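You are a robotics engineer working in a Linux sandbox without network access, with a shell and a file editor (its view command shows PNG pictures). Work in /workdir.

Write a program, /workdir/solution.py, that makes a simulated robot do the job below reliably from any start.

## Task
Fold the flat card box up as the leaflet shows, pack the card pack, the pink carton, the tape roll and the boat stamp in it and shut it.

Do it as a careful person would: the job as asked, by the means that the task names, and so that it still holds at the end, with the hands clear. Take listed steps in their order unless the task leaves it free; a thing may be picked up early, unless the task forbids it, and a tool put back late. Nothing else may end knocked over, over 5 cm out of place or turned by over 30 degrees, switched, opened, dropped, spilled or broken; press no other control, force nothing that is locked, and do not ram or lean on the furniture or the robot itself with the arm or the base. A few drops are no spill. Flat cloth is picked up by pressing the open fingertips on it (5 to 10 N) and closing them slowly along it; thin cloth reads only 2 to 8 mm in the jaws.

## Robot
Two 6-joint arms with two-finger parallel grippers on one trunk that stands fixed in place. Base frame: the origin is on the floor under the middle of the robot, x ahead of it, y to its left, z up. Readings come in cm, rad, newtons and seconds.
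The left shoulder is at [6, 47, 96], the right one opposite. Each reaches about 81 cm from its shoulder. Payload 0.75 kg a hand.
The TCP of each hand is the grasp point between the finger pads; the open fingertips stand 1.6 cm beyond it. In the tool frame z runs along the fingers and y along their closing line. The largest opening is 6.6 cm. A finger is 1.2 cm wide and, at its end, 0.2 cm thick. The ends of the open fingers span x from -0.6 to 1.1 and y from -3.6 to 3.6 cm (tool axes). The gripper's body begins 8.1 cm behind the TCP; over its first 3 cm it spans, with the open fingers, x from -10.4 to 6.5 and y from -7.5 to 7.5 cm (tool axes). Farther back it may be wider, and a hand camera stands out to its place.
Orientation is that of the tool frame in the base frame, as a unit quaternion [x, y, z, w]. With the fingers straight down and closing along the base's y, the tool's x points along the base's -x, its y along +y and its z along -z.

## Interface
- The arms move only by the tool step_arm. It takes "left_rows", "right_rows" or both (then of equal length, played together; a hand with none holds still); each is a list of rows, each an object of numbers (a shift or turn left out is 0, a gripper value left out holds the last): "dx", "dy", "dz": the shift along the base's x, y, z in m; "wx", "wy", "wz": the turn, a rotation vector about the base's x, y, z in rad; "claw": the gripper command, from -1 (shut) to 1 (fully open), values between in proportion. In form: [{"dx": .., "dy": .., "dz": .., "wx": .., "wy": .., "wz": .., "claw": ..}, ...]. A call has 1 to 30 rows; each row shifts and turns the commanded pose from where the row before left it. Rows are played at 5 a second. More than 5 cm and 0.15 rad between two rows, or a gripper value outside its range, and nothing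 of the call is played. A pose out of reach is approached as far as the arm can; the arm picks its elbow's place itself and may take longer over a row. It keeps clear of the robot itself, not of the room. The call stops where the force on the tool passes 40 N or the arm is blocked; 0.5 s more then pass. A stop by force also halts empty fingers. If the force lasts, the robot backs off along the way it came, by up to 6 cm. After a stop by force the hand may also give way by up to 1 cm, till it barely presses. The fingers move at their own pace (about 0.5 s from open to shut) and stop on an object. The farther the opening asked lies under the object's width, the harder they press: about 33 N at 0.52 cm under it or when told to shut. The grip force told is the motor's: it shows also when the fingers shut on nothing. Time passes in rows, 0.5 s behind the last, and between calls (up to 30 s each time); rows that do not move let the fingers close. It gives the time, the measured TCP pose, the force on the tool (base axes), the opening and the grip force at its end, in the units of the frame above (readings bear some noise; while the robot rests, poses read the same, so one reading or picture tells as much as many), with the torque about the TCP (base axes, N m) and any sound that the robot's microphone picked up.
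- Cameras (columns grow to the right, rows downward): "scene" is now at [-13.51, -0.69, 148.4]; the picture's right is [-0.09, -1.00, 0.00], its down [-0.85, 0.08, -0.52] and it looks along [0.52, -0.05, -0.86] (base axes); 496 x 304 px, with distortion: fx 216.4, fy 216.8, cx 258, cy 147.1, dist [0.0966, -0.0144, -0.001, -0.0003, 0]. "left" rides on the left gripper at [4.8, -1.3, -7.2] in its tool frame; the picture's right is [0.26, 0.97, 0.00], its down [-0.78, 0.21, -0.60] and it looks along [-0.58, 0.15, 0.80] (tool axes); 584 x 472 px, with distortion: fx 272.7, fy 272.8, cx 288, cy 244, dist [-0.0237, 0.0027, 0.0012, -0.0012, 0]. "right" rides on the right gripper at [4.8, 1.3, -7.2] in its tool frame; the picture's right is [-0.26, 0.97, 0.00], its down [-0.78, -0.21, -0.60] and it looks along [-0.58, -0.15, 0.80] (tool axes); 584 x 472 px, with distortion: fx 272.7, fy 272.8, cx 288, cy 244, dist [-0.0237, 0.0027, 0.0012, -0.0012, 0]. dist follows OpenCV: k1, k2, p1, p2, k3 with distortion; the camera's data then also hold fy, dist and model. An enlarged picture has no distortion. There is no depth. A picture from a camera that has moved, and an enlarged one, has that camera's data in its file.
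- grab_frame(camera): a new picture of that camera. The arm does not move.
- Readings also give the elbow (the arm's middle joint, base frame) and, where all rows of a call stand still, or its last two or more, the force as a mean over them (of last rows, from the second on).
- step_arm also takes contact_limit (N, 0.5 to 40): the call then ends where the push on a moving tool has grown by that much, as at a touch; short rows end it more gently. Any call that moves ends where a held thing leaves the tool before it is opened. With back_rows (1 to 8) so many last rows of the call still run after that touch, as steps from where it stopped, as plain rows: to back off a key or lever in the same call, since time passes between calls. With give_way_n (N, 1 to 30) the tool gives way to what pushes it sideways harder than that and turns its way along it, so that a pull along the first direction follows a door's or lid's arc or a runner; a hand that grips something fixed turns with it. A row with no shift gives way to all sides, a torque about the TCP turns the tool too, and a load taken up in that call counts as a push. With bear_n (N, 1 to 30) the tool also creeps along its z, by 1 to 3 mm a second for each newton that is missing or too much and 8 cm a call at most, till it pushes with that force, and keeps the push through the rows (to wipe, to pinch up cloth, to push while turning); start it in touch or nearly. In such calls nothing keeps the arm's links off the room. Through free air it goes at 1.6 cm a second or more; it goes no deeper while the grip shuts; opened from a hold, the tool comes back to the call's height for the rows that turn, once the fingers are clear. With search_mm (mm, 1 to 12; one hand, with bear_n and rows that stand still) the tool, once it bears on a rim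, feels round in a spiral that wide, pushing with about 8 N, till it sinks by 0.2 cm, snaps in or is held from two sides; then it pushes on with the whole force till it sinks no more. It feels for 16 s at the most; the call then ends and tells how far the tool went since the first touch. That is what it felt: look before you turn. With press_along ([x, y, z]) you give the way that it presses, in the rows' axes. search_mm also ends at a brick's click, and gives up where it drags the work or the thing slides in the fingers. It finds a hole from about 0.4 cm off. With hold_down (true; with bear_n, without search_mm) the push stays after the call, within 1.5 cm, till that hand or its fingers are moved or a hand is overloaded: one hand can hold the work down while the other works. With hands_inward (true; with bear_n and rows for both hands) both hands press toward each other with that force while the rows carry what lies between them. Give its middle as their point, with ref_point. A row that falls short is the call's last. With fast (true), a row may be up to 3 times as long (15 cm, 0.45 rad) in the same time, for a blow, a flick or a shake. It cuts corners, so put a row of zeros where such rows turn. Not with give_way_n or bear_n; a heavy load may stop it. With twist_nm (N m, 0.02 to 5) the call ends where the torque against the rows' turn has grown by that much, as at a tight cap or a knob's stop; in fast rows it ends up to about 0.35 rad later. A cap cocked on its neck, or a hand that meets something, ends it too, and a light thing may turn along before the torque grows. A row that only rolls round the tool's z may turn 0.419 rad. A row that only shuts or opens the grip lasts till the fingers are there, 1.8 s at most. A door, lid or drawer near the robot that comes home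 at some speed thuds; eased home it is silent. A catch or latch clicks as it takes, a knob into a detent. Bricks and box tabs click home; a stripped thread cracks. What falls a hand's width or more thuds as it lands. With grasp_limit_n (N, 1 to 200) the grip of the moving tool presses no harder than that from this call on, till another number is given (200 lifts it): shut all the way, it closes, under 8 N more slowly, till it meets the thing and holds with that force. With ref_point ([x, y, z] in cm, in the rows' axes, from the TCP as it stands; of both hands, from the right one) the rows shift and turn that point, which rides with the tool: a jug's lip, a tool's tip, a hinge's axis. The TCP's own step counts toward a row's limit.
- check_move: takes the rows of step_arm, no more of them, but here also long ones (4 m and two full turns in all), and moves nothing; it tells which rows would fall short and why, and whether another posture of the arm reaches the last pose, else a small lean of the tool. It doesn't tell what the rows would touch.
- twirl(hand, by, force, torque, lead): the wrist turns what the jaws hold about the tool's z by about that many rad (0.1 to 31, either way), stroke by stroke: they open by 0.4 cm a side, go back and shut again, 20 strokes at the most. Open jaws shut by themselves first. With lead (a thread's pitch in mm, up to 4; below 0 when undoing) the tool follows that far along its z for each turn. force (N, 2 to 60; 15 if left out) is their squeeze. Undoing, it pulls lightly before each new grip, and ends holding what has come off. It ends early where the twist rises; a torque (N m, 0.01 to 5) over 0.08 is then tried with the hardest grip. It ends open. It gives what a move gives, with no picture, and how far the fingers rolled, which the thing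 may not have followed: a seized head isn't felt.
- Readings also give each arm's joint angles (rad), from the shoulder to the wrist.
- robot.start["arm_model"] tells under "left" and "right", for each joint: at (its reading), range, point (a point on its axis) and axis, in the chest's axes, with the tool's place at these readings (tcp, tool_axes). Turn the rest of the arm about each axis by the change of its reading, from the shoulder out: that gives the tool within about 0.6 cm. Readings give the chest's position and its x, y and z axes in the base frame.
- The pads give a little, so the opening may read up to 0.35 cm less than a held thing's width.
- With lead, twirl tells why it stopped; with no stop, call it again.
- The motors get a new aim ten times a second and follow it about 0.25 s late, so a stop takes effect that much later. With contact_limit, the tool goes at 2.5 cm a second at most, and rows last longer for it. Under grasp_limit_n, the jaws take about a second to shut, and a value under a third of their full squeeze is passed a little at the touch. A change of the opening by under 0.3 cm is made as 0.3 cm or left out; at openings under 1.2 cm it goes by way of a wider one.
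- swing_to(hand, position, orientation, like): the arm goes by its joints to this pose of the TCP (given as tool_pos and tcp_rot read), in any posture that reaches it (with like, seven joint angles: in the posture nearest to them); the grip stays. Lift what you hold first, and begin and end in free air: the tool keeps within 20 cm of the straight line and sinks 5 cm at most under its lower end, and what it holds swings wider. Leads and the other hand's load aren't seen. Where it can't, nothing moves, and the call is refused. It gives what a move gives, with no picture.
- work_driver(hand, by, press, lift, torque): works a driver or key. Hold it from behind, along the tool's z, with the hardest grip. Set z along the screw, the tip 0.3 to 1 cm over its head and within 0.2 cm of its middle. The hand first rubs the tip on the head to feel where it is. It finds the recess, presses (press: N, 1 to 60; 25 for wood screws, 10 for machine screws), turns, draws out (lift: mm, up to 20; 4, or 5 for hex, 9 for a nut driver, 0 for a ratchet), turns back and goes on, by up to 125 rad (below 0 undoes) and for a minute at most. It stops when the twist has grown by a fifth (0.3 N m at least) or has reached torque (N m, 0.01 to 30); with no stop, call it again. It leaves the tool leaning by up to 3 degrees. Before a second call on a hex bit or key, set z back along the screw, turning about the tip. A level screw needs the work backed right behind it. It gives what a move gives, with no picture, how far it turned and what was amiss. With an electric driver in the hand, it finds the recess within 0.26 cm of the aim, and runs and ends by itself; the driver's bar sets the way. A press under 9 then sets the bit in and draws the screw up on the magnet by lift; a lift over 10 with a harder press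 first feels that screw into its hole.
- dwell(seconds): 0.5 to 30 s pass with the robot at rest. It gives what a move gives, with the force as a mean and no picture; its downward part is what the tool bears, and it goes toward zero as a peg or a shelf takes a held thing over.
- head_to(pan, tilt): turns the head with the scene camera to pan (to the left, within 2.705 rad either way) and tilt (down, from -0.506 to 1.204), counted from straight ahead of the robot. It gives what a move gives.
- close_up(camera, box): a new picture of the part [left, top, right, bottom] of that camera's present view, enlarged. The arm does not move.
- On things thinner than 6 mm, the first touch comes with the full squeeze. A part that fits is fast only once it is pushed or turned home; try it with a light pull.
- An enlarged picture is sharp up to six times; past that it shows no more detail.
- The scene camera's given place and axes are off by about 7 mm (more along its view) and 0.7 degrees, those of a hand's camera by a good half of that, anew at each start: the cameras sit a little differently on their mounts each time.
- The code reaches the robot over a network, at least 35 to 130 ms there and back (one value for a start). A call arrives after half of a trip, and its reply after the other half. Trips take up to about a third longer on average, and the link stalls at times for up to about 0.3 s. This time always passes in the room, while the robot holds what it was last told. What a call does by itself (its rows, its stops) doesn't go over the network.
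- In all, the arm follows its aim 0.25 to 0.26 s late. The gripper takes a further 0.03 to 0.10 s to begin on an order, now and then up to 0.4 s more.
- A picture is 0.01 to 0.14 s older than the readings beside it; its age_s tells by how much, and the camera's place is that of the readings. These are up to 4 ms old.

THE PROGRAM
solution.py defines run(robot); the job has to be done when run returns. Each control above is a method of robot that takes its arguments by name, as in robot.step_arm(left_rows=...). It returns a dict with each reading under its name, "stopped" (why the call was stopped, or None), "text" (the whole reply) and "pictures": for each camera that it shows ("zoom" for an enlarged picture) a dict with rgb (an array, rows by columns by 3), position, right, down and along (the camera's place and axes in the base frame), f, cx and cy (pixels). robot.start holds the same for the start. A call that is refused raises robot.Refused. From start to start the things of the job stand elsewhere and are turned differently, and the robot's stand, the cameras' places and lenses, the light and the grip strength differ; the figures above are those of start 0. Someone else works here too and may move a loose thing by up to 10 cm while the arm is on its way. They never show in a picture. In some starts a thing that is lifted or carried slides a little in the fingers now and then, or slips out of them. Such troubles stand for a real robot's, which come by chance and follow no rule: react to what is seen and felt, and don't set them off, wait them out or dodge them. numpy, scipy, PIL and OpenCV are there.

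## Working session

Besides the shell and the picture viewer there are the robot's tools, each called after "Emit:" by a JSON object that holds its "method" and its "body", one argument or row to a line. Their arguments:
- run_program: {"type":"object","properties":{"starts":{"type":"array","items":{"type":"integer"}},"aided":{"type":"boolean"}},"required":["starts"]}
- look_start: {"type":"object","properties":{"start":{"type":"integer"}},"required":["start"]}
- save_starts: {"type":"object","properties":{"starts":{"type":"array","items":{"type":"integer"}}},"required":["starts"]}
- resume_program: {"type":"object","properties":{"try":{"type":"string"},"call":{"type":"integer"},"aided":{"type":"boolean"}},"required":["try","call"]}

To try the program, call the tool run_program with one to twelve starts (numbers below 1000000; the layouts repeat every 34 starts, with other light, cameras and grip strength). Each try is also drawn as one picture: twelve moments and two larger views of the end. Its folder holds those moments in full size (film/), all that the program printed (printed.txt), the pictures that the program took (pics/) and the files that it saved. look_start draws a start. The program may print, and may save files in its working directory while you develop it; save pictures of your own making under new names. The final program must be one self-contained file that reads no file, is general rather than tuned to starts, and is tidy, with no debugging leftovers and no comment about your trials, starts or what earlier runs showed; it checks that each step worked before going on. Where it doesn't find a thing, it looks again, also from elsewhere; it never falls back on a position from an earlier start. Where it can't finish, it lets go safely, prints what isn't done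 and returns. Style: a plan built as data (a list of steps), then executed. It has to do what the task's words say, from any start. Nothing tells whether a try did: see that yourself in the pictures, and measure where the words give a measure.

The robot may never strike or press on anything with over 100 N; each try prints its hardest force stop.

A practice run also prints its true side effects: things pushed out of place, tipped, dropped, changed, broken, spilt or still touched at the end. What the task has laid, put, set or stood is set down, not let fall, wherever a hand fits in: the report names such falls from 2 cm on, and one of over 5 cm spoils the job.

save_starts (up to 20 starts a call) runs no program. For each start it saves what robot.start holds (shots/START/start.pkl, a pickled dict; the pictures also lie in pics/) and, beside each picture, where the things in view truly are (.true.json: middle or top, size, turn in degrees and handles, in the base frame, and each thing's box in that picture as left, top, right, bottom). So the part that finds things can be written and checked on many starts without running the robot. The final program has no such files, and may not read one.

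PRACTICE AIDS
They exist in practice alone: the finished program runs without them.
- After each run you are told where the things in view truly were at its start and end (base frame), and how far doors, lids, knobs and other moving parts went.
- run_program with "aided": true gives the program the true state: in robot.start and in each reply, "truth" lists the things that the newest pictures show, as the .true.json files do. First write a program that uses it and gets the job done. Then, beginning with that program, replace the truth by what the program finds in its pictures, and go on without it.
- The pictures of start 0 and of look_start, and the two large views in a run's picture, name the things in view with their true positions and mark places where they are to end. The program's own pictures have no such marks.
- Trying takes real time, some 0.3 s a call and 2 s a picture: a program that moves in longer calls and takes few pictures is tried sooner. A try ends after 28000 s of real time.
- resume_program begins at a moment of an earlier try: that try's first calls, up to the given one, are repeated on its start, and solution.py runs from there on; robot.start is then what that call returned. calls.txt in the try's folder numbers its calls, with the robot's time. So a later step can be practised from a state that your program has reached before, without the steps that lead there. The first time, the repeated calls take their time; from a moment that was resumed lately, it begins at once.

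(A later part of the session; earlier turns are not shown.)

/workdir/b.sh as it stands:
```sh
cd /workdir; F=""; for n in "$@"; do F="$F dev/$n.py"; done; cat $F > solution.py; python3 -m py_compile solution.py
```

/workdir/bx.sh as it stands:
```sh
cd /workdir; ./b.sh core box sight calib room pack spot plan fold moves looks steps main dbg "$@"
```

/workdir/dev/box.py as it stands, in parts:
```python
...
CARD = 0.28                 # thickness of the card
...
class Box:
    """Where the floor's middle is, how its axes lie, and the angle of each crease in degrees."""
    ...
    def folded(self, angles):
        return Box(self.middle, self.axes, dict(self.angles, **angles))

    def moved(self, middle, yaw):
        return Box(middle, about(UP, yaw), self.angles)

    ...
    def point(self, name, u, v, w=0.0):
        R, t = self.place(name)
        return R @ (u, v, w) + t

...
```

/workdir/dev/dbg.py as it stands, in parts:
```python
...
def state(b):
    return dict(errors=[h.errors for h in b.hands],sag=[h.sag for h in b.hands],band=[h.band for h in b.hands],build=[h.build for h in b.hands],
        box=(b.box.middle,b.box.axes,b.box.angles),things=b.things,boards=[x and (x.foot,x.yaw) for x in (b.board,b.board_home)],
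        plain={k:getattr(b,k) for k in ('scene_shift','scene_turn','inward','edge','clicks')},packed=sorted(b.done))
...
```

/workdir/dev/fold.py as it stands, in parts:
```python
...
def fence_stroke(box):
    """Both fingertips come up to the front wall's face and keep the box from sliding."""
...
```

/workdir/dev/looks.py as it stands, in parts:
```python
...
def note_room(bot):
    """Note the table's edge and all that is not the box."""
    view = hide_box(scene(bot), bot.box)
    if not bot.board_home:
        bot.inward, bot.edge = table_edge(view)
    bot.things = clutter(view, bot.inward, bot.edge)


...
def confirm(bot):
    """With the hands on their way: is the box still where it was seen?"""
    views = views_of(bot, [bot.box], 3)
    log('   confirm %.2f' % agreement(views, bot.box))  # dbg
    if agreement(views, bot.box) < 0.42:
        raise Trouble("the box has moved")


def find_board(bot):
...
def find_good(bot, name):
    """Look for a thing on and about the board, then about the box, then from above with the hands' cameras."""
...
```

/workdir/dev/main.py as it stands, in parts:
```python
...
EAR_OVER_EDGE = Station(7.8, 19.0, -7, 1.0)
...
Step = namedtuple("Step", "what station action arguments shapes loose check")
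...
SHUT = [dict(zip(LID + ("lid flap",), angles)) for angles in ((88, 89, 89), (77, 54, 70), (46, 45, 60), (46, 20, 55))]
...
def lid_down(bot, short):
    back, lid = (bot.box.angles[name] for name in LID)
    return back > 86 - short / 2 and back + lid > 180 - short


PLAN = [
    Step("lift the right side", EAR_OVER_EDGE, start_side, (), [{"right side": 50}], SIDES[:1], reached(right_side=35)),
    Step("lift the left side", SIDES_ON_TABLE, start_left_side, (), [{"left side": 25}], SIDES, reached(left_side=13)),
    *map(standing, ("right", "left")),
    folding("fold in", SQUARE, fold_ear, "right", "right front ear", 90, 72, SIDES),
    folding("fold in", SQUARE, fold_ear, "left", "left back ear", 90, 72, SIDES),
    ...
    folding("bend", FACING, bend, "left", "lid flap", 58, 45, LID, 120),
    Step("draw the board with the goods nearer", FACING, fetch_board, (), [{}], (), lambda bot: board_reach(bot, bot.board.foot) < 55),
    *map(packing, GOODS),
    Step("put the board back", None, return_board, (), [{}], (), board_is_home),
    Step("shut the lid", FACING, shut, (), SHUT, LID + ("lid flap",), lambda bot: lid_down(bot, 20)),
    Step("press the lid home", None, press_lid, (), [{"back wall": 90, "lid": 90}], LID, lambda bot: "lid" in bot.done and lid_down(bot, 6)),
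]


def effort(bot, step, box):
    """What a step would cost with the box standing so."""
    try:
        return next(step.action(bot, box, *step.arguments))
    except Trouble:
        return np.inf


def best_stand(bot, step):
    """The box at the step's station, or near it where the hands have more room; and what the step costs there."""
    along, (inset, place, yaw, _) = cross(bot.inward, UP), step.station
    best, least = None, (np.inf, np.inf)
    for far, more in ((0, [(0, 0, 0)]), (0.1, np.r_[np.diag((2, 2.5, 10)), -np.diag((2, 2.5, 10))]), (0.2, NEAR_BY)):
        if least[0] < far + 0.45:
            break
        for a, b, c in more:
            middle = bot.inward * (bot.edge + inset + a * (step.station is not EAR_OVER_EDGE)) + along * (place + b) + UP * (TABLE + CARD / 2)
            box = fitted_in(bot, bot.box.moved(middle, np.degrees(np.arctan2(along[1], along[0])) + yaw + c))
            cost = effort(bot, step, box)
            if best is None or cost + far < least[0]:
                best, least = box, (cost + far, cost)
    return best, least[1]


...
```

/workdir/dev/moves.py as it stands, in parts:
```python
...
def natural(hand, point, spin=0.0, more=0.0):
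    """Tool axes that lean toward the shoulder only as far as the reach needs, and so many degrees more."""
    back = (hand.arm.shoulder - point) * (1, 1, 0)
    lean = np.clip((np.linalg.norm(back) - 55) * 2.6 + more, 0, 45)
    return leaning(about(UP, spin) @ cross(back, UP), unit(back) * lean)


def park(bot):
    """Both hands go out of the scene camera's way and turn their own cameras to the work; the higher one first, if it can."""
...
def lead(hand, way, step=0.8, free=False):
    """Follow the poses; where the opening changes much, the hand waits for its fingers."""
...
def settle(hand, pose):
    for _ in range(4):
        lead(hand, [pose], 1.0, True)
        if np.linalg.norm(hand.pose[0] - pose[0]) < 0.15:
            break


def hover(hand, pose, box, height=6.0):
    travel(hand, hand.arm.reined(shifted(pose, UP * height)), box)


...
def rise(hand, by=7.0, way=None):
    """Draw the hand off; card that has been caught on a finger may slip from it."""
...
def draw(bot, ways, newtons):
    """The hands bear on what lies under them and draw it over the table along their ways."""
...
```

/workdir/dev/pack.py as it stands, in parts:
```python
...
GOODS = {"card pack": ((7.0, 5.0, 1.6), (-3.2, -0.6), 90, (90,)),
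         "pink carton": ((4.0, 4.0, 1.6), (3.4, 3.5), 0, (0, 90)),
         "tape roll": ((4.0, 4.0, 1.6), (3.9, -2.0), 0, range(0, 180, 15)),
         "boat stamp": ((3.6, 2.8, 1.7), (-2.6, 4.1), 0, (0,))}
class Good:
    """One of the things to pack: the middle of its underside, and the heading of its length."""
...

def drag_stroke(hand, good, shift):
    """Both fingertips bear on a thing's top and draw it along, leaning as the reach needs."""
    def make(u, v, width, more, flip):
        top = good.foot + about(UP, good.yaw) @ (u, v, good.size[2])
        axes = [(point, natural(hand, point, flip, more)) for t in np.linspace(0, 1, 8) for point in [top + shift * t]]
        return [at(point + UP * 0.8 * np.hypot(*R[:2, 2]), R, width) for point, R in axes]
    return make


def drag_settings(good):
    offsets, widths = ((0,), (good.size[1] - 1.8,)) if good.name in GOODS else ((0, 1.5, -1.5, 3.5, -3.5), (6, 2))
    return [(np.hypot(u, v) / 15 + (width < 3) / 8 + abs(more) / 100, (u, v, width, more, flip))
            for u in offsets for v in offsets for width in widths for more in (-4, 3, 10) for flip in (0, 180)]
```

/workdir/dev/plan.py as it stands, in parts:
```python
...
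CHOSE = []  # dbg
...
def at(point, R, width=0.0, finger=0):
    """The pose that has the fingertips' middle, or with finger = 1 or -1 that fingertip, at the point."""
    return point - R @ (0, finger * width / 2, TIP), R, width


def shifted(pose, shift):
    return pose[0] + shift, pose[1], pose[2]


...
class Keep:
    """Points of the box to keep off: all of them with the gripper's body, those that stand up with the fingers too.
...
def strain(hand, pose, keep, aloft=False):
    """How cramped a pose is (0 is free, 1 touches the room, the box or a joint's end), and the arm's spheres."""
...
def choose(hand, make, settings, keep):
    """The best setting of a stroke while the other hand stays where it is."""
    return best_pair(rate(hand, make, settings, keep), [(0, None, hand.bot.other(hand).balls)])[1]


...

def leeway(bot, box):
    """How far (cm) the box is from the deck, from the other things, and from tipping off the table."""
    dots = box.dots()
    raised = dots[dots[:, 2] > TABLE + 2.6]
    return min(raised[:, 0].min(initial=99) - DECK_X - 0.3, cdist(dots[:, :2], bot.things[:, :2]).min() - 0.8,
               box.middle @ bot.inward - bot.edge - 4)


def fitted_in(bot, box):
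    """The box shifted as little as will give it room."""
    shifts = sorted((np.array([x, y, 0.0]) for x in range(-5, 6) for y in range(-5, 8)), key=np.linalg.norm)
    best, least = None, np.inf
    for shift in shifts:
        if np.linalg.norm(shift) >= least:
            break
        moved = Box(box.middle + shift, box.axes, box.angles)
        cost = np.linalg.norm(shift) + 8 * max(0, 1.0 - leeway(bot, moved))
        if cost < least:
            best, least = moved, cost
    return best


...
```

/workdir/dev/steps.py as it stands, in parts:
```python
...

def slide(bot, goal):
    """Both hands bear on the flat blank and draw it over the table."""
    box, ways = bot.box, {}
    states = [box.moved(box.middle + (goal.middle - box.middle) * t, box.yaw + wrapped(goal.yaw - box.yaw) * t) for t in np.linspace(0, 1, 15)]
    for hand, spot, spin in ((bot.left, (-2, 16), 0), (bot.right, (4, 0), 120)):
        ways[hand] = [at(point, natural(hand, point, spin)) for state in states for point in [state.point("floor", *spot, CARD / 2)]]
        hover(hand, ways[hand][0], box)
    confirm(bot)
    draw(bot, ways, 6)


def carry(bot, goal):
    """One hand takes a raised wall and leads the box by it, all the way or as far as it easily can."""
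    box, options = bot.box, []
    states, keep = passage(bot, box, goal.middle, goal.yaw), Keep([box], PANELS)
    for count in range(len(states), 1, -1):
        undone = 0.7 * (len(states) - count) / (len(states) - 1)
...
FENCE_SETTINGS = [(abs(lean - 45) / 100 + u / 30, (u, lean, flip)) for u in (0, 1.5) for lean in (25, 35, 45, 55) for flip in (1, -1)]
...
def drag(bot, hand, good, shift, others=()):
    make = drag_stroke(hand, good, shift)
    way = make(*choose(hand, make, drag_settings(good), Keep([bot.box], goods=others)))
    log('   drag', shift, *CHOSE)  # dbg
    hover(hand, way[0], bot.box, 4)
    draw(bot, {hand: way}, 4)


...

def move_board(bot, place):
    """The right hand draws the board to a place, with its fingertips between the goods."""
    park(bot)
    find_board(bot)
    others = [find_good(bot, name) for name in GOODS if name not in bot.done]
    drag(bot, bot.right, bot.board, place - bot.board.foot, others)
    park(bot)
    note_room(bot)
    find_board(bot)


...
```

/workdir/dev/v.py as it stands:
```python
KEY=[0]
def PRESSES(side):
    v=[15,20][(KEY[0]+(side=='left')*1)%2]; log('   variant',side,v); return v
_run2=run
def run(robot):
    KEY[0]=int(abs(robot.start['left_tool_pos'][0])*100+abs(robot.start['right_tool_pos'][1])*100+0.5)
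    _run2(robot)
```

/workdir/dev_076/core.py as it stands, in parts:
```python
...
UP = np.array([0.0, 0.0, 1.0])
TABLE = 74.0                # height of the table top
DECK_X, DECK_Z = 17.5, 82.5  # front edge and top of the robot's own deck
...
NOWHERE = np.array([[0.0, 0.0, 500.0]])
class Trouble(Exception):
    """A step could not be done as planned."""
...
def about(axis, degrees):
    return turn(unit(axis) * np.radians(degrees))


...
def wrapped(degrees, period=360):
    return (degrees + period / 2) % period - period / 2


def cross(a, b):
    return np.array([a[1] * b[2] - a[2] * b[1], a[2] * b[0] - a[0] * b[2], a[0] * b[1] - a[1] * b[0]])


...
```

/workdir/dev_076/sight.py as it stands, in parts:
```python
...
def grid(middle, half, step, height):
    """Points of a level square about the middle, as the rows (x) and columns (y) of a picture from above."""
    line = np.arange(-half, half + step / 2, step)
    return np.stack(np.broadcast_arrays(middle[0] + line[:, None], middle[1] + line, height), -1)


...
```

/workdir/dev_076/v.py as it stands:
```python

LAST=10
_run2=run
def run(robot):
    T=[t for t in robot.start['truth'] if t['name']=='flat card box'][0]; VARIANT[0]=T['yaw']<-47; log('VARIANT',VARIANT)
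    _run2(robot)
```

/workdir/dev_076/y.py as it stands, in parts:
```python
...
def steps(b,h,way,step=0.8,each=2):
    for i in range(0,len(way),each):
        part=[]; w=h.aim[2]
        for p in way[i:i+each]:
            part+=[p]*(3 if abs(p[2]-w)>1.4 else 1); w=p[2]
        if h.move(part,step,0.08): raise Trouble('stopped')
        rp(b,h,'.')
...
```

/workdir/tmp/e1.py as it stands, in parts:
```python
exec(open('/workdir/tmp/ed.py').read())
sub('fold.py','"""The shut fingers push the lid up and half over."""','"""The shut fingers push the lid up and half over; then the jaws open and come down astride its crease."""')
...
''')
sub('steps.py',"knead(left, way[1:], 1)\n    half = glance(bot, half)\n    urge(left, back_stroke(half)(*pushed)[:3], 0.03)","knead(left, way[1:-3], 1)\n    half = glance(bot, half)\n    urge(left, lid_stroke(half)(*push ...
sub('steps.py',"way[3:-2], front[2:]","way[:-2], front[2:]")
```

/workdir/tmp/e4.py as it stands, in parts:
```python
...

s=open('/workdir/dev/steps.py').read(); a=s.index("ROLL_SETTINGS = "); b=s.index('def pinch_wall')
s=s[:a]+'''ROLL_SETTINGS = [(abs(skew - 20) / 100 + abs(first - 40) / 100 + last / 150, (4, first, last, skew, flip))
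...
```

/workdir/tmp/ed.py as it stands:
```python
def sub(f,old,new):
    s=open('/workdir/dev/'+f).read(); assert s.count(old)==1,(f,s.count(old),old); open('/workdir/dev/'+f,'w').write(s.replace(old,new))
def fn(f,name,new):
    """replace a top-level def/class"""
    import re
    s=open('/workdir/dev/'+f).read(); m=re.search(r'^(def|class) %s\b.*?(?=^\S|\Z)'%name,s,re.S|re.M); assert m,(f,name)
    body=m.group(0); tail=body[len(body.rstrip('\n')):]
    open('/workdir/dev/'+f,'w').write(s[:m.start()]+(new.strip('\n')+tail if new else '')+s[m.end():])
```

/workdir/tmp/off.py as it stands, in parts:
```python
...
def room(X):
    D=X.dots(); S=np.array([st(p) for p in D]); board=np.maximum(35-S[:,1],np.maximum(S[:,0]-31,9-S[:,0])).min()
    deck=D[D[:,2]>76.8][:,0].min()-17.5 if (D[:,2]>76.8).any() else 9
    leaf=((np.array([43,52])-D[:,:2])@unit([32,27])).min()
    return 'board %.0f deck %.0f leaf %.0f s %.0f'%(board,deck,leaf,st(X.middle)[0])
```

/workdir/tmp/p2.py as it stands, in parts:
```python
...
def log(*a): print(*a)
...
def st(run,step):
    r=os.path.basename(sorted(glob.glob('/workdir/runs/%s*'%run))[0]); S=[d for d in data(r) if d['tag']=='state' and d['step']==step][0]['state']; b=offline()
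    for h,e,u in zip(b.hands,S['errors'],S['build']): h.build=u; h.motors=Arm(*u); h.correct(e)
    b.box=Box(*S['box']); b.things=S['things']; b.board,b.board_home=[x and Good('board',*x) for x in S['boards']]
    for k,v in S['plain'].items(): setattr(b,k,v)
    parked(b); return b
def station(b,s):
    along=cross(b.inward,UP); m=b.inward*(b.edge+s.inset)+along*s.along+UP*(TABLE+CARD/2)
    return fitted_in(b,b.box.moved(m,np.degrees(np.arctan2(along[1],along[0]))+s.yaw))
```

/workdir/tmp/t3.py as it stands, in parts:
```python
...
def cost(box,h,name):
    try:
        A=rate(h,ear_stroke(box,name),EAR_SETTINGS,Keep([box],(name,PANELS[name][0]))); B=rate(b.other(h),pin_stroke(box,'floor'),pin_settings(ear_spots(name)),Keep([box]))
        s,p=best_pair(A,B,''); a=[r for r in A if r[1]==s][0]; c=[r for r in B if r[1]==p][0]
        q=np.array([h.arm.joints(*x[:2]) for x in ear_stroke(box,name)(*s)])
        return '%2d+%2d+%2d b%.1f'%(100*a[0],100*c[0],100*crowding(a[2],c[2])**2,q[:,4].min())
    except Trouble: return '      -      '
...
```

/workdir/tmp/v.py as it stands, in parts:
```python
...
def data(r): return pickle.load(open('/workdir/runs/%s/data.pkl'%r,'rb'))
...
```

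```bash
cd /workdir; for d in runs/07[3-8]_start*; do n=$(grep -c "STEP put the board" $d/log.txt); [ $n -gt 0 ] && echo $d $(grep "   board " $d/log.txt | awk '{print $NF}' | uniq | tr '\n' ' ') "|" $(grep "   drag" $d/log.txt | sed 's/.*((/(/' | tr '\n' ' '); done; ls runs | grep 076; python3 - <<'EOF'
exec(open('/workdir/tmp/v.py').read())
import glob
for r in sorted(glob.glob('/workdir/runs/07[2-8]_start*')):
    r=os.path.basename(r)
    try: D=[d['truth']['goods board'] for d in data(r) if 'goods board' in d.get('truth',{})]
    except Exception as e: print(r,e); continue
    Y=[t['yaw'] for t in D]
    if D and max(Y)-min(Y)>8: print(r,[y for i,y in enumerate(Y) if i==0 or abs(y-Y[i-1])>1],D[0]['centre'],D[-1]['centre'])
EOF
```

```text
runs/074_start1 134 | (3.5, 1.5, 6, -4, 0), None) (0, 0, 6, 3, 0), None)
runs/074_start12 136 138 134 136 134 | (1.5, -1.5, 6, -4, 0), None) (0, 0, 6, 3, 0), None)
runs/074_start13 124 128 126 128 | (0, 0, 2, -4, 0), None) (0, 0, 6, 3, 0), None)
runs/074_start15 162 166 170 | (0, 0, 6, -4, 0), None) (0, 0, 6, 3, 0), None)
runs/074_start4 110 90 84 80 | (-1.5, 1.5, 6, 3, 0), None) (0, 0, 6, 3, 0), None)
runs/074_start7 138 140 144 148 | (3.5, 1.5, 6, -4, 0), None) (0, 0, 6, 3, 0), None)
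runs/074_start8 124 130 128 134 | (3.5, -1.5, 6, -4, 0), None) (0, 0, 6, 3, 0), None)
runs/078_start0 130 136 140 142 138 136 | (3.5, 0, 6, 3, 0), None) (0, 0, 6, 3, 0), None)
runs/078_start16 152 158 160 | (1.5, 0, 6, -4, 0), None) (0, 0, 6, 3, 0), None)
runs/078_start17 132 134 | (0, 0, 6, -4, 0), None) (0, 0, 6, 3, 0), None)
runs/078_start3 132 130 128 126 128 134 | (0, 0, 2, -4, 0), None) (0, 0, 6, 3, 0), None)
runs/078_start5 152 144 140 | (0, 0, 6, -4, 0), None) (0, 0, 6, 3, 0), None)
runs/078_start9 144 140 142 140 | (3.5, 0, 6, -4, 0), None) (0, 0, 6, 3, 0), None)
076_start0
076_start11
076_start14
076_start16
076_start17
076_start2
076_start3
076_start5
076_start6
076_start9
074_start4 [-70.0, -90.0, -99.0, -97.0, -100.0] [57.9, -9.0, 74.4] [58.3, -9.8, 74.4]
074_start7 [-42.0, -35.0, -33.0] [56.3, -9.8, 74.4] [55.9, -9.7, 74.4]
074_start8 [-58.0, -54.0, -48.0] [56.3, -7.8, 74.4] [56.0, -7.1, 74.4]
075_start14 [-53.0, -55.0, -45.0] [56.6, -7.0, 74.4] [57.7, -8.9, 74.4]
078_start0 [-50.0, -45.0, -40.0, -44.0] [56.7, -9.2, 74.4] [55.8, -10.0, 74.4]
078_start16 [-30.0, -25.0, -19.0] [57.2, -10.3, 74.4] [56.3, -10.6, 74.4]
078_start5 [-29.0, -34.0, -39.0] [57.7, -10.2, 74.4] [58.5, -11.0, 74.4]
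```

```bash
cd /workdir; cat > tmp/e9.py <<'EOF'
exec(open('/workdir/tmp/ed.py').read())
fn('pack.py','drag_stroke','''def drag_stroke(hand, good, shift, spin):
    """Both fingertips bear on a thing's top and draw it along and round, leaning as the reach needs."""
    def make(u, v, width, more, flip):
        tops = {t: good.foot + shift * t + about(UP, good.yaw + spin * t) @ (u, v, good.size[2]) for t in np.linspace(0, 1, 8)}
        axes = [(top, natural(hand, top, flip + spin * (t - 0.5), more)) for t, top in tops.items()]
        return [at(top + UP * 0.8 * np.hypot(*R[:2, 2]), R, width) for top, R in axes]
    return make
''')
fn('pack.py','drag_settings','''def drag_settings(good, shift, spin):
    """Fingers that bear beside a thing's middle help to turn it."""
    offsets, widths = ((0,), (good.size[1] - 1.8,)) if good.name in GOODS else ((0, 1.5, -1.5, 3.5, -3.5), (6, 2))
    best = about(UP, -good.yaw) @ cross(shift, UP) * np.clip(spin, -15, 15) * 2 / (shift @ shift + 25)
    return [(np.hypot(u - best[0], v - best[1]) / 15 + (width < 3) / 8 + abs(more) / 100, (u, v, width, more, flip))
            for u in offsets for v in offsets for width in widths for more in (-4, 3, 10) for flip in (0, 180)]
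''')
fn('steps.py','drag','''def drag(bot, hand, good, shift, spin=0.0, others=()):
    make = drag_stroke(hand, good, shift, spin)
    way = make(*choose(hand, make, drag_settings(good, shift, spin), Keep([bot.box], goods=others)))
    log('   drag', shift, spin, *CHOSE)  # dbg
    hover(hand, way[0], bot.box, 4)
    draw(bot, {hand: way}, 4)
''')
fn('steps.py','slide','''def slide(bot, goal):
    """Both hands bear on the flat blank and draw it over the table; where the right one can't reach, the left one alone."""
    box = bot.box
    states = [box.moved(box.middle + (goal.middle - box.middle) * t, box.yaw + wrapped(goal.yaw - box.yaw) * t) for t in np.linspace(0, 1, 15)]

    def way(hand, spot, spin, width=0.0):
        return [at(point, natural(hand, point, spin), width) for state in states for point in [state.point("floor", *spot, CARD / 2)]]
    ways = {bot.left: way(bot.left, (-2, 16), 0), bot.right: way(bot.right, (4, 0), 120)}
    if any(strain(bot.right, shifted(pose, UP * 2), Keep([]))[0] > 0.9 for pose in ways[bot.right]):
        ways = {bot.left: way(bot.left, (0, 6), 0, 6.0)}
        states[1:] = [state.moved(state.middle, box.yaw) for state in states[1:]]
    for hand, poses in ways.items():
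        hover(hand, poses[0], box)
    confirm(bot)
    draw(bot, ways, 6)
'''.replace('        states[1:] = [state.moved(state.middle, box.yaw) for state in states[1:]]\n',''))
s=open('/workdir/dev/steps.py').read()
i=s.index('def move_board')
s=s[:i]+'''def board_turned(bot):
    return wrapped(bot.board.yaw - bot.board_home.yaw, 180)


def move_board(bot, place):
    """The right hand draws the board to a place, with its fingertips between the goods."""
    park(bot)
    find_board(bot)
    others = [find_good(bot, name) for name in GOODS if name not in bot.done]
    drag(bot, bot.right, bot.board, place - bot.board.foot, -board_turned(bot), others)
    park(bot)
    note_room(bot)
    find_board(bot)


def board_place(bot, boxes, cost):
    """Of the places on the table to which the board has a way clear of these boxes, the one with the least cost."""
    board, taken = bot.board, np.vstack([box.dots() for box in boxes])[:, :2]
    dots, there = board.dots(), cdist(bot.board.dots()[:, :2], bot.box.dots()[:, :2]).min()
    places = sorted(grid(board.foot, 20, 1.0, TABLE).reshape(-1, 3), key=cost)
    for place in places:
        if place @ bot.inward - bot.edge > 6 and cdist((dots + place - board.foot)[:, :2], taken).min() > 1.5 and all(
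                cdist((dots + (place - board.foot) * t)[:, :2], bot.box.dots()[:, :2]).min() > min(1, there - 0.1) for t in (0.25, 0.5, 0.75)):
            return place
    raise Trouble("there is no room for the board")


def board_reach(bot, place):
    return np.linalg.norm((place - bot.right.arm.shoulder)[:2])


def clear_board(bot, _):
    yield 0
    find_board(bot)
    move_board(bot, board_place(bot, list(stands(bot)), lambda place: max(64, board_reach(bot, place)) + np.linalg.norm(place - bot.board.foot)))


def board_is_clear(bot):
    return all(leeway(bot, fitted_in(bot, box, 3)) > 0 for box in stands(bot))


def near_place(bot):
    return board_place(bot, [bot.box], lambda place: max(52, board_reach(bot, place)) + 0.2 * np.linalg.norm(place - bot.board.foot))


def fetch_board(bot, _):
    yield 0
    find_board(bot)
    move_board(bot, near_place(bot))


def board_is_near(bot):
    return board_reach(bot, bot.board.foot) < board_reach(bot, near_place(bot)) + 3


def return_board(bot, _):
    yield 0
    move_board(bot, bot.board_home.foot)


def board_is_home(bot):
    return np.linalg.norm(bot.board.foot - bot.board_home.foot) < 2 and abs(board_turned(bot)) < 15
'''
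open('/workdir/dev/steps.py','w').write(s)
fn('plan.py','leeway','''def leeway(bot, box):
    """How far (cm) the box is from the deck, from tipping off the table, from other things and, once packed, from the board's own place."""
    dots, taken = box.dots(), np.vstack([bot.things, bot.board_home.dots() if bot.done >= set(GOODS) else NOWHERE])
    raised = dots[dots[:, 2] > TABLE + 2.6]
    return min(raised[:, 0].min(initial=99) - DECK_X - 0.3, cdist(dots[:, :2], taken[:, :2]).min() - 0.8,
               box.middle @ bot.inward - bot.edge - 4)
''')
sub('plan.py','''def fitted_in(bot, box):
    """The box shifted as little as will give it room."""
    shifts = sorted((np.array([x, y, 0.0]) for x in range(-5, 6) for y in range(-5, 8)), key=np.linalg.norm)
    best, least = None, np.inf
    for shift in shifts:
        if np.linalg.norm(shift) >= least:''','''def fitted_in(bot, box, most=12):
    """The box shifted as little as will give it room."""
    shifts = sorted((np.array([x, y, 0.0]) for x in range(-9, 6) for y in range(-5, 12)), key=np.linalg.norm)
    best, least = None, np.inf
    for shift in shifts:
        if np.linalg.norm(shift) >= min(least, most):''')
sub('main.py','''PLAN = [
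''','''PLAN = [
    Step("draw the board with the goods out of the way", None, clear_board, (), [{}], (), board_is_clear),
''')
sub('main.py','''lambda bot: board_reach(bot, bot.board.foot) < 55),''','''board_is_near),''')
sub('main.py','''    Step("put the board back", None, return_board, (), [{}], (), board_is_home),
''','')
sub('main.py','''lid_down(bot, 6)),
''','''lid_down(bot, 6)),
    Step("put the board back", None, return_board, (), [{}], (), board_is_home),
''')
sub('main.py','''def effort(bot, step, box):''','''def stood(bot, box, inset, along, yaw):
    """The box at a place and yaw that are reckoned from the table's edge."""
    edge = cross(bot.inward, UP)
    middle = bot.inward * (bot.edge + inset) + edge * along + UP * (TABLE + CARD / 2)
    return box.moved(middle, np.degrees(np.arctan2(edge[1], edge[0])) + yaw)


def stands(bot):
    """The box as it will stand for each step."""
    box = bot.box
    for step in PLAN:
        if step.station:
            yield stood(bot, box, *step.station[:3])
        box = box.folded(step.shapes[0])


def effort(bot, step, box):''')
sub('main.py','''    along, (inset, place, yaw, _) = cross(bot.inward, UP), step.station
''','''    inset, along, yaw, _ = step.station
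''')
sub('main.py','''            middle = bot.inward * (bot.edge + inset + a * (step.station is not EAR_OVER_EDGE)) + along * (place + b) + UP * (TABLE + CARD / 2)
            box = fitted_in(bot, bot.box.moved(middle, np.degrees(np.arctan2(along[1], along[0])) + yaw + c))
''','''            box = fitted_in(bot, stood(bot, bot.box, inset + a * (step.station is not EAR_OVER_EDGE), along + b, yaw + c))
''')
EOF
python3 tmp/e9.py; cat > tmp/a4.py <<'EOF'
exec(open('/workdir/tmp/p2.py').read())
for r in ['078_start%d'%s for s in (10,30,0,3,5,9,16,17,18,6)]+['074_start%d'%s for s in (1,4,7,8,12,13,15)]:
    try: b=st(r,0)
    except Exception as e: print(r,e); continue
    t=time.time(); ok=board_is_clear(b)
    print(r,ok,'%.1fs'%(time.time()-t),b.board.foot[:2],b.board.yaw,'%.1f'%min(leeway(b,fitted_in(b,x,3)) for x in stands(b)),'%.1f'%min(leeway(b,x) for x in stands(b)),end=' ')
    p=board_place(b, list(stands(b)), lambda place: max(64, board_reach(b, place)) + np.linalg.norm(place - b.board.foot)); print(p[:2],'%.1f'%board_reach(b,p),'%.1fs'%(time.time()-t))
EOF
python3 tmp/a4.py
```

```text
078_start10 False 0.0s [48.75  2.  ] 122 -0.8 -0.8 [56.75 -9.  ] 63.4 9.2s
078_start30 False 0.0s [48.5  2. ] 106 -0.8 -0.8 [ 57.5 -10. ] 63.4 11.0s
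078_start0 True 0.1s [56.5  -9.25] 130 2.0 2.0 [56.5  -9.25] 63.0 0.3s
078_start3 True 0.1s [57.   -8.75] 132 1.6 1.6 [57.   -8.75] 63.7 0.3s
078_start5 True 0.1s [57.75 -9.75] 152 1.5 1.5 [ 57.75 -10.75] 63.2 0.4s
078_start9 True 0.1s [55.5  -8.25] 144 1.2 -0.3 [ 56.5  -10.25] 62.3 0.8s
078_start16 True 0.1s [57.25 -9.75] 152 1.8 1.8 [ 57.25 -10.75] 62.7 0.3s
078_start17 True 0.1s [ 56.75 -10.75] 132 2.2 2.2 [ 56.75 -10.75] 62.4 0.3s
078_start18 True 0.1s [54.75 -9.  ] 138 1.5 0.8 [ 54.75 -10.  ] 61.4 0.3s
078_start6 True 0.1s [57.75 -8.75] 132 2.6 2.6 [57.75 -8.75] 64.2 0.2s
074_start1 True 0.1s [58.75 -9.5 ] 134 2.2 2.2 [58.75 -9.5 ] 65.0 0.3s
074_start4 True 0.1s [57.5 -8.5] 110 1.3 1.3 [ 57.5 -10.5] 63.3 0.4s
074_start7 True 0.1s [56.  -9.5] 138 1.5 1.5 [56.  -9.5] 62.6 0.2s
074_start8 True 0.1s [55.5  -7.75] 124 1.5 0.1 [55.5  -9.75] 62.0 0.5s
074_start12 True 0.1s [56.25 -9.75] 136 1.5 1.5 [56.25 -9.75] 62.4 0.2s
074_start13 True 0.1s [56.5  -9.25] 124 1.1 1.1 [56.5  -9.25] 62.9 0.2s
074_start15 True 0.1s [ 57. -11.] 162 1.3 0.6 [ 58. -12.] 62.8 0.4s
```

```bash
cd /workdir; cat > tmp/t4.py <<'EOF'
exec(open('/workdir/tmp/p2.py').read())
b=st(sys.argv[1],0); b.box=b.box.folded({'back wall':3})
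def shift_board(p):
    m=cdist(b.things[:,:2],b.board.dots()[:,:2]).min(1)<2; b.things=b.things.copy(); b.things[m]+=p-b.board.foot; b.board=Good('board',p,b.board.yaw)
for step in PLAN:
    if step.action is clear_board and not step.check(b):
        p=board_place(b, list(stands(b)), lambda place: max(64, board_reach(b, place)) + np.linalg.norm(place - b.board.foot)); 
        print('clear',p,choose(b.right,drag_stroke(b.right,b.board,p-b.board.foot,0),drag_settings(b.board,p-b.board.foot,0),Keep([b.box])),CHOSE[0]); shift_board(p); print(step.check(b))
    if step.action is fetch_board: print(step.check(b)); p=near_place(b); shift_board(p); print('near',p,board_reach(b,p),step.check(b))
    if step.action is pack: b.done.add(step.arguments[0])
    if step.action is return_board:
        p=b.board_home.foot; print('back',choose(b.right,drag_stroke(b.right,b.board,p-b.board.foot,0),drag_settings(b.board,p-b.board.foot,0),Keep([b.box])),CHOSE[0])
    if step.station:
        t=time.time(); box,c=best_stand(b,step); n=stood(b,b.box,*step.station[:3]); b.box=box; effort(b,step,box)
        print('%-38s %.1fs'%(step.what,time.time()-t),box.middle[:2],round(box.yaw),'(nominal)' if np.allclose(n.middle,box.middle) and abs(n.yaw-box.yaw)<1 else 'MOVED','%.1f'%leeway(b,box),'%.2f'%c,*CHOSE)
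    b.box=b.box.folded(step.shapes[0])
EOF
for s in 10 30 0; do python3 tmp/t4.py 078_start$s > tmp/o$s 2>&1 & done; wait; cut -c1-150 tmp/o10; tail -9 tmp/o30 | cut -c1-150; head -8 tmp/o30 | cut -c1-150;  tail -9 tmp/o0 | cut -c1-150
```

```text
clear [56.75 -9.   74.  ] (0, 0, 6, 3, 0) [0.06 0.   0.  ]
True
lift the right side                    0.6s [32.48  5.94] -52 (nominal) 3.7 0.02 [0.   0.02 0.03] ((0, 1), (-6, 4, 0, 0, 135))
lift the left side                     0.9s [35.78  8.59] -50 (nominal) 5.1 0.41 [0.31 0.1  0.  ] ((-30, 1), (-10.4, 0, 15, 45, 270))
stand up the right side                1.2s [39.3  10.03] -54 (nominal) 3.9 0.33 [0.23 0.1  0.  ] ((3, 30, 25, 15, -1), (-3, 0, 15, 90, 135))
stand up the left side                 1.5s [39.3  10.03] -54 (nominal) 3.9 0.40 [0.23 0.17 0.06] ((0, 15, 25, 15, 1), (3, -4, 15, 225, 45))
fold in the right front ear            1.5s [39.3  10.03] -54 (nominal) 3.9 0.38 [0.33 0.05 0.  ] ((10, 0, 1), (-5, 10, 0, 0, 45))
fold in the left back ear              1.1s [39.3  10.03] -54 (nominal) 3.9 0.38 [0.33 0.05 0.  ] ((20, 0, -1), (5, -14, 0, 0, 0))
fold in the left front ear             1.3s [40.33 13.93] 42 (nominal) 1.7 0.51 [0.46 0.05 0.  ] ((0, 10, 1), (5, 10, 0, 0, 45))
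fold in the right back ear             1.7s [40.33 13.93] 42 (nominal) 1.7 0.25 [0.   0.25 0.  ] ((0, 0, -1), (-5, -14, 15, 225, 0))
crease the front wall's top            0.9s [37.58  4.71] -22 (nominal) 1.8 0.09 [0.   0.07 0.1 ] ((4, 40, 20, 1), (-3, 0, 0, 0, 270))
lift the front wall                    2.8s [36.18  3.29] -22 MOVED 2.6 0.55 [0.3  0.24 0.  ] ((-2, 25, 1), (-3, 2, 15, 135, 270))
stand up the front wall                0.8s [37.58  4.71] -22 (nominal) 1.8 0.10 [0.   0.1  0.03] ((4, 40, 20, 1), (0, 0, 15, 90, 135))
roll the front wall and lock its tabs  4.4s [37.58  4.71] -32 MOVED 2.8 0.38 [0.12 0.27 0.  ] ((4, 0, 20, 1), (0, 2, 30, 90, 180))
raise the back wall                    2.7s [39.92  5.81] -16 MOVED 1.6 0.36 [0.3  0.06 0.  ] ((-30, -1), (3, 0, -1))
bend the left lid wing                 2.0s [38.14  5.57] -16 (nominal) 1.7 0.51 [0.3  0.21 0.  ] ((1.7, -75, -1, 20), (-3, 0, 15, 225, 0))
bend the right lid wing                9.0s [38.14  5.57] -6 MOVED 2.6 0.50 [0.32 0.18 0.  ] ((-1.7, 75, -1, 20), (-3, 0, 15, 225, 0))
crease the left lid wing               2.4s [38.14  5.57] -16 (nominal) 1.7 0.37 [0.16 0.21 0.  ] ((1.7, -70, 1, 3.2, 0), (-3, 0, 15, 225, 0))
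crease the right lid wing              2.3s [38.14  5.57] -16 (nominal) 1.7 0.37 [0.16 0.21 0.  ] ((-1.7, 70, -1, 3.2, 0), (-3, 0, 15, 225, 0))
bend the lid flap                      3.4s [38.14  5.57] -16 (nominal) 1.7 0.51 [0.23 0.21 0.25] ((3, 0, -1, -20), (-3, -2, 15, 225, 0))
False
near [ 49.75 -13.    74.  ] 55.39235569950658 True
draw the board with the goods nearer   0.0s [38.14  5.57] -16 (nominal) 1.7 0.00 [0.23 0.21 0.25] ((3, 0, -1, -20), (-3, -2, 15, 225, 0))
pack the card pack                     0.0s [38.14  5.57] -16 (nominal) 1.7 0.00 [0.23 0.21 0.25] ((3, 0, -1, -20), (-3, -2, 15, 225, 0))
pack the pink carton                   0.0s [38.14  5.57] -16 (nominal) 1.7 0.00 [0.23 0.21 0.25] ((3, 0, -1, -20), (-3, -2, 15, 225, 0))
pack the tape roll                     0.0s [38.14  5.57] -16 (nominal) 1.7 0.00 [0.23 0.21 0.25] ((3, 0, -1, -20), (-3, -2, 15, 225, 0))
pack the boat stamp                    1.2s [38.14  5.57] -16 (nominal) -0.7 0.00 [0.23 0.21 0.25] ((3, 0, -1, -20), (-3, -2, 15, 225, 0))
shut the lid                           1.5s [38.14  5.57] -16 (nominal) -0.7 0.31 [0.   0.22 0.3 ] ((), (0, 26, 15, 1))
back (-3.5, 0, 2, 3, 0) [0.43 0.   0.  ]
False
near [ 49.5 -13.   74. ] 55.24711850803983 True
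draw the board with the goods nearer   0.0s [38.21  5.64] -16 (nominal) 0.9 0.00 [0.24 0.21 0.25] ((3, 0, -1, -20), (-3, -2, 15, 225, 0))
pack the card pack                     0.0s [38.21  5.64] -16 (nominal) 0.9 0.00 [0.24 0.21 0.25] ((3, 0, -1, -20), (-3, -2, 15, 225, 0))
pack the pink carton                   0.0s [38.21  5.64] -16 (nominal) 0.9 0.00 [0.24 0.21 0.25] ((3, 0, -1, -20), (-3, -2, 15, 225, 0))
pack the tape roll                     0.0s [38.21  5.64] -16 (nominal) 0.9 0.00 [0.24 0.21 0.25] ((3, 0, -1, -20), (-3, -2, 15, 225, 0))
pack the boat stamp                    0.7s [38.21  5.64] -16 (nominal) -0.8 0.00 [0.24 0.21 0.25] ((3, 0, -1, -20), (-3, -2, 15, 225, 0))
shut the lid                           1.1s [38.21  5.64] -16 (nominal) -0.8 0.31 [0.   0.22 0.3 ] ((), (0, 26, 15, 1))
back (-3.5, -1.5, 2, 3, 0) [0.43 0.   0.  ]
clear [ 57.5 -10.   74. ] (0, 0, 6, 3, 0) [0.05 0.   0.  ]
True
lift the right side                    0.6s [32.55  6.01] -52 (nominal) 3.6 0.02 [0.   0.02 0.03] ((0, 1), (-6, 4, 0, 0, 135))
lift the left side                     1.1s [35.85  8.66] -50 (nominal) 5.3 0.40 [0.3 0.1 0. ] ((-30, 1), (-10.4, 0, 15, 45, 270))
stand up the right side                1.0s [39.37 10.1 ] -54 (nominal) 4.1 0.33 [0.23 0.1  0.  ] ((3, 30, 25, 15, -1), (-3, 0, 15, 90, 135))
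stand up the left side                 1.5s [39.37 10.1 ] -54 (nominal) 6.6 0.42 [0.24 0.17 0.06] ((0, 15, 25, 15, 1), (3, -4, 15, 225, 45))
fold in the right front ear            1.5s [39.37 10.1 ] -54 (nominal) 5.6 0.34 [0.29 0.05 0.  ] ((10, 0, 1), (-5, 10, 0, 0, 45))
fold in the left back ear              1.3s [39.37 10.1 ] -54 (nominal) 5.6 0.40 [0.35 0.05 0.  ] ((20, 0, -1), (5, -14, 0, 0, 0))
False
near [ 48.5  -17.25  74.  ] 51.80686309499693 True
draw the board with the goods nearer   0.0s [34.63  2.  ] -16 (nominal) 3.1 0.00 [0.26 0.2  0.3 ] ((3, 0, -1, -20), (-3, -2, 15, 180, 45))
pack the card pack                     0.0s [34.63  2.  ] -16 (nominal) 3.1 0.00 [0.26 0.2  0.3 ] ((3, 0, -1, -20), (-3, -2, 15, 180, 45))
pack the pink carton                   0.0s [34.63  2.  ] -16 (nominal) 3.1 0.00 [0.26 0.2  0.3 ] ((3, 0, -1, -20), (-3, -2, 15, 180, 45))
pack the tape roll                     0.0s [34.63  2.  ] -16 (nominal) 3.1 0.00 [0.26 0.2  0.3 ] ((3, 0, -1, -20), (-3, -2, 15, 180, 45))
pack the boat stamp                    0.0s [34.63  2.  ] -16 (nominal) 2.5 0.00 [0.26 0.2  0.3 ] ((3, 0, -1, -20), (-3, -2, 15, 180, 45))
shut the lid                           0.7s [34.63  2.  ] -16 (nominal) 2.5 0.31 [0.   0.22 0.3 ] ((), (0, 26, 15, 1))
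back (0, 0, 6, 3, 0) [0.04 0.   0.  ]
```

```bash
cd /workdir; cat > tmp/a5.py <<'EOF'
exec(open('/workdir/tmp/p2.py').read())
for r in ('078_start10','078_start30'):
    b=st(r,0); p=np.array([49.75,-13,74]); m=cdist(b.things[:,:2],b.board.dots()[:,:2]).min(1)<2; b.things=b.things.copy(); b.things[m]+=p-b.board.foot
    box=list(stands(b))[-1]; b.done=set(GOODS); b.box=box
    for y in range(4,15,2): print(y,*['%5.1f'%leeway(b,Box(box.middle+(x,y,0),box.axes,box.angles)) for x in range(-12,1,2)])
    for x,y in ((-8,8),(-8,10),(-9,7),(-6,12)):
        X=Box(box.middle+(x,y,0),box.axes,box.angles); print(x,y,effort(b,PLAN[-3],X),*CHOSE)
EOF
python3 tmp/a5.py
```

```text
4  -2.0  -0.2  -0.7  -0.8  -0.8  -0.8  -0.7
6  -2.0   0.0  -0.7  -0.8  -0.7  -0.8  -0.7
8  -2.0   0.0  -0.4  -0.7  -0.7  -0.8  -0.7
10  -2.0   0.0   1.1   0.1  -0.7  -0.7  -0.7
12  -2.0   0.0   2.0   1.7   0.6  -0.4  -0.8
14  -2.0   0.0   2.0   3.4   2.3   1.3   0.3
-8 8 1.188689930136825 [0.   0.15 0.44] ((), (0, 19, 15, 1))
-8 10 1.1338519660620863 [0.   0.26 0.3 ] ((), (0, 26, 15, 1))
-9 7 1.2021324988047486 [0.   0.15 0.44] ((), (0, 19, 15, -1))
-6 12 0.738886451793972 [0.   0.2  0.45] ((), (0, 19, 0, 1))
4  -1.9  -0.5  -0.8  -0.7  -0.7  -0.7  -0.8
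6  -1.9   0.1  -0.7  -0.7  -0.8  -0.7  -0.8
8  -1.9   0.1  -0.7  -0.7  -0.8  -0.8  -0.8
10  -1.9   0.1  -0.6  -0.7  -0.8  -0.8  -0.8
12  -1.9   0.1   0.4  -0.2  -0.6  -0.7  -0.8
14  -1.9   0.1   2.1   1.8   1.2   0.7   0.1
-8 8 0.8932998804847273 [0.   0.25 0.3 ] ((), (0, 26, 15, 1))
-8 10 0.875078449368981 [0.   0.26 0.3 ] ((), (0, 26, 15, 1))
-9 7 1.445401677655298 [0.   0.15 0.44] ((), (0, 19, 15, 1))
-6 12 0.6923222867455452 [0.   0.21 0.45] ((), (0, 19, 0, -1))
```

```bash
cd /workdir; cat > tmp/e9.py <<'EOF'
exec(open('/workdir/tmp/ed.py').read())
fn('plan.py','leeway','''def leeway(bot, box):
    """How far (cm) the box is from the deck, from the other things, and from tipping off the table."""
    dots = box.dots()
    raised = dots[dots[:, 2] > TABLE + 2.6]
    return min(raised[:, 0].min(initial=99) - DECK_X - 0.3, cdist(dots[:, :2], bot.things[:, :2]).min() - 0.8,
               box.middle @ bot.inward - bot.edge - 4)
''')
sub('plan.py','for x in range(-9, 6) for y in range(-5, 12)','for x in range(-5, 6) for y in range(-5, 8)')
sub('plan.py','most=12','most=9')
sub('steps.py','''def return_board(bot, _):''','''def gap_to_home(bot, box):
    return cdist(box.dots()[:, :2], bot.board_home.dots()[:, :2]).min()


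def shove(bot, box):
    """The right hand pushes the shut box back, off the board's own place."""
    V = box.axes[:, 1]
    far = next((far for far in range(24) if gap_to_home(bot, box.moved(box.middle + V * far, box.yaw)) > 2), 24)

    def make(*setting):
        first, touch = fence_stroke(box)(*setting)
        return [first] + [shifted(touch, V * by) for by in np.linspace(0, far + 0.5, 5)] + [shifted(first, V * far)]
    way = make(*choose(bot.right, make, FENCE_SETTINGS, Keep([])))
    yield 0
    hover(bot.right, way[0], box, 4)
    confirm(bot)
    settle(bot.right, way[0])
    lead(bot.right, way[1:])
    bot.box = box.moved(box.middle + V * far, box.yaw)
    rise(bot.right)


def return_board(bot, _):''')
sub('main.py','''    Step("put the board back"''','''    Step("push the box off the board's place", None, shove, (), [{}], (), lambda bot: gap_to_home(bot, bot.box) > 0.8),
    Step("put the board back"''')
EOF
python3 tmp/e9.py; cat > tmp/a5.py <<'EOF'
exec(open('/workdir/tmp/p2.py').read())
for r in ('078_start10','078_start30','078_start0'):
    b=st(r,0); p=np.array([49.75,-13,74]); m=cdist(b.things[:,:2],b.board.dots()[:,:2]).min(1)<2; b.things=b.things.copy(); b.things[m]+=p-b.board.foot
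    box=list(stands(b))[-1].folded(SHUT[0]); box=box.moved(box.middle+(-1,-2,0),-8); b.done=set(GOODS); b.box=box
    g=shove(b,box); next(g); print(gap_to_home(b,box),g.gi_frame.f_locals['far'],*CHOSE)
    for spin in (0,60,90,120):
      states=[st(r,0).box,stood(b,box,*EAR_OVER_EDGE[:3])]
      print(spin,[round(strain(b.left,at(p,natural(b.left,p,spin),6.0),Keep([]))[0],2) for s in states for p in [s.point('floor',0,6,0.14)]],[round(strain(b.right,shifted(at(p,natural(b.right,p,120),0),UP*2),Keep([]))[0],2) for s in states for p in [s.point('floor',4,0,0.14)]])
EOF
python3 tmp/a5.py; cat tmp/ov.py; cat tmp/s3.py
```

```text
0.016070729300403517 18 [0.23 0.   0.  ] ((0, 45, 1), None)
0 [0.0, 0.0] [np.float64(2.04), np.float64(0.02)]
60 [0.0, 0.0] [np.float64(2.04), np.float64(0.02)]
90 [0.0, 0.0] [np.float64(2.04), np.float64(0.02)]
120 [0.0, 0.0] [np.float64(2.04), np.float64(0.02)]
0.026848862425390828 17 [0.2 0.  0. ] ((0, 45, 1), None)
0 [np.float64(0.13), 0.0] [np.float64(2.28), np.float64(0.01)]
60 [np.float64(0.13), 0.0] [np.float64(2.28), np.float64(0.01)]
90 [np.float64(0.13), 0.0] [np.float64(2.28), np.float64(0.01)]
120 [np.float64(0.13), 0.0] [np.float64(2.28), np.float64(0.01)]
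2.583159870985608 0 [0.01 0.   0.  ] ((0, 45, 1), None)
0 [0.0, 0.0] [np.float64(0.26), 0.0]
60 [0.0, 0.0] [np.float64(0.26), 0.0]
90 [0.0, 0.0] [np.float64(0.26), 0.0]
120 [0.0, 0.0] [np.float64(0.26), 0.0]
# overview: steps that were repeated or had trouble
import sys,re,glob
for r in sys.argv[1:]:
  for d in sorted(glob.glob('/workdir/runs/%s*'%r)):
    L=open(d+'/log.txt').read().split('\n'); cur=None; out=[]; n={}
    for l in L:
        if l.startswith('STEP'): cur=' '.join(l.split()[1:-1]); n[cur]=n.get(cur,0)+1; at=l.split()[-1]
        elif 'TROUBLE' in l: out.append('%s@%s: %s'%(cur,at,l.split('TROUBLE')[1].strip()[:40]))
        elif 'STOP' in l and 'force on' in l: out.append('%s@%s: F%s'%(cur,l.split()[1],re.findall(r'at (\d+) N',l)[0]))
        elif 'Traceback' in l or 'Error' in l: out.append(l[:100])
    print(d.split('/')[-1],{k:v for k,v in n.items() if v>1}); 
    if len(out)<14: [print('    ',o) for o in out]
exec(open('/workdir/tmp/v.py').read())
import glob
for r in sys.argv[1:]:
 for r in sorted(glob.glob('/workdir/runs/%s*'%r)):
  r=r.split('/')[-1]; D=[d for d in data(r) if d['tag']=='move']; line=[]
  for side in ('right','left'):
    out=[]; n=side+' side'; last=None
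    for i,d in enumerate(D):
        T=d['truth']
        if n in T and T[n]['now']>140 and side in d['hands']:
            h=d['hands'][side]; p,R=h['pose']; z=min((p+R@(0,s*h['w']/2,TIP))[2] for s in (-1,1))-TABLE
            out.append('%.0f F%.0f z%.2f%s'%(T[n]['now'],np.linalg.norm(h['force']),z,'!' if d['stop'] else '')); last=i
    if last: line.append(', '.join(out)+' -> %.1f'%D[last+3]['truth'][n]['now'])
  print(r,' || '.join(line))
```

```bash
cd /workdir; ./bx.sh v; cp -r dev dev_083; python3 -c "import solution"; python3 -m pyflakes solution.py 2>/dev/null | head
```

```text
(no output)
```

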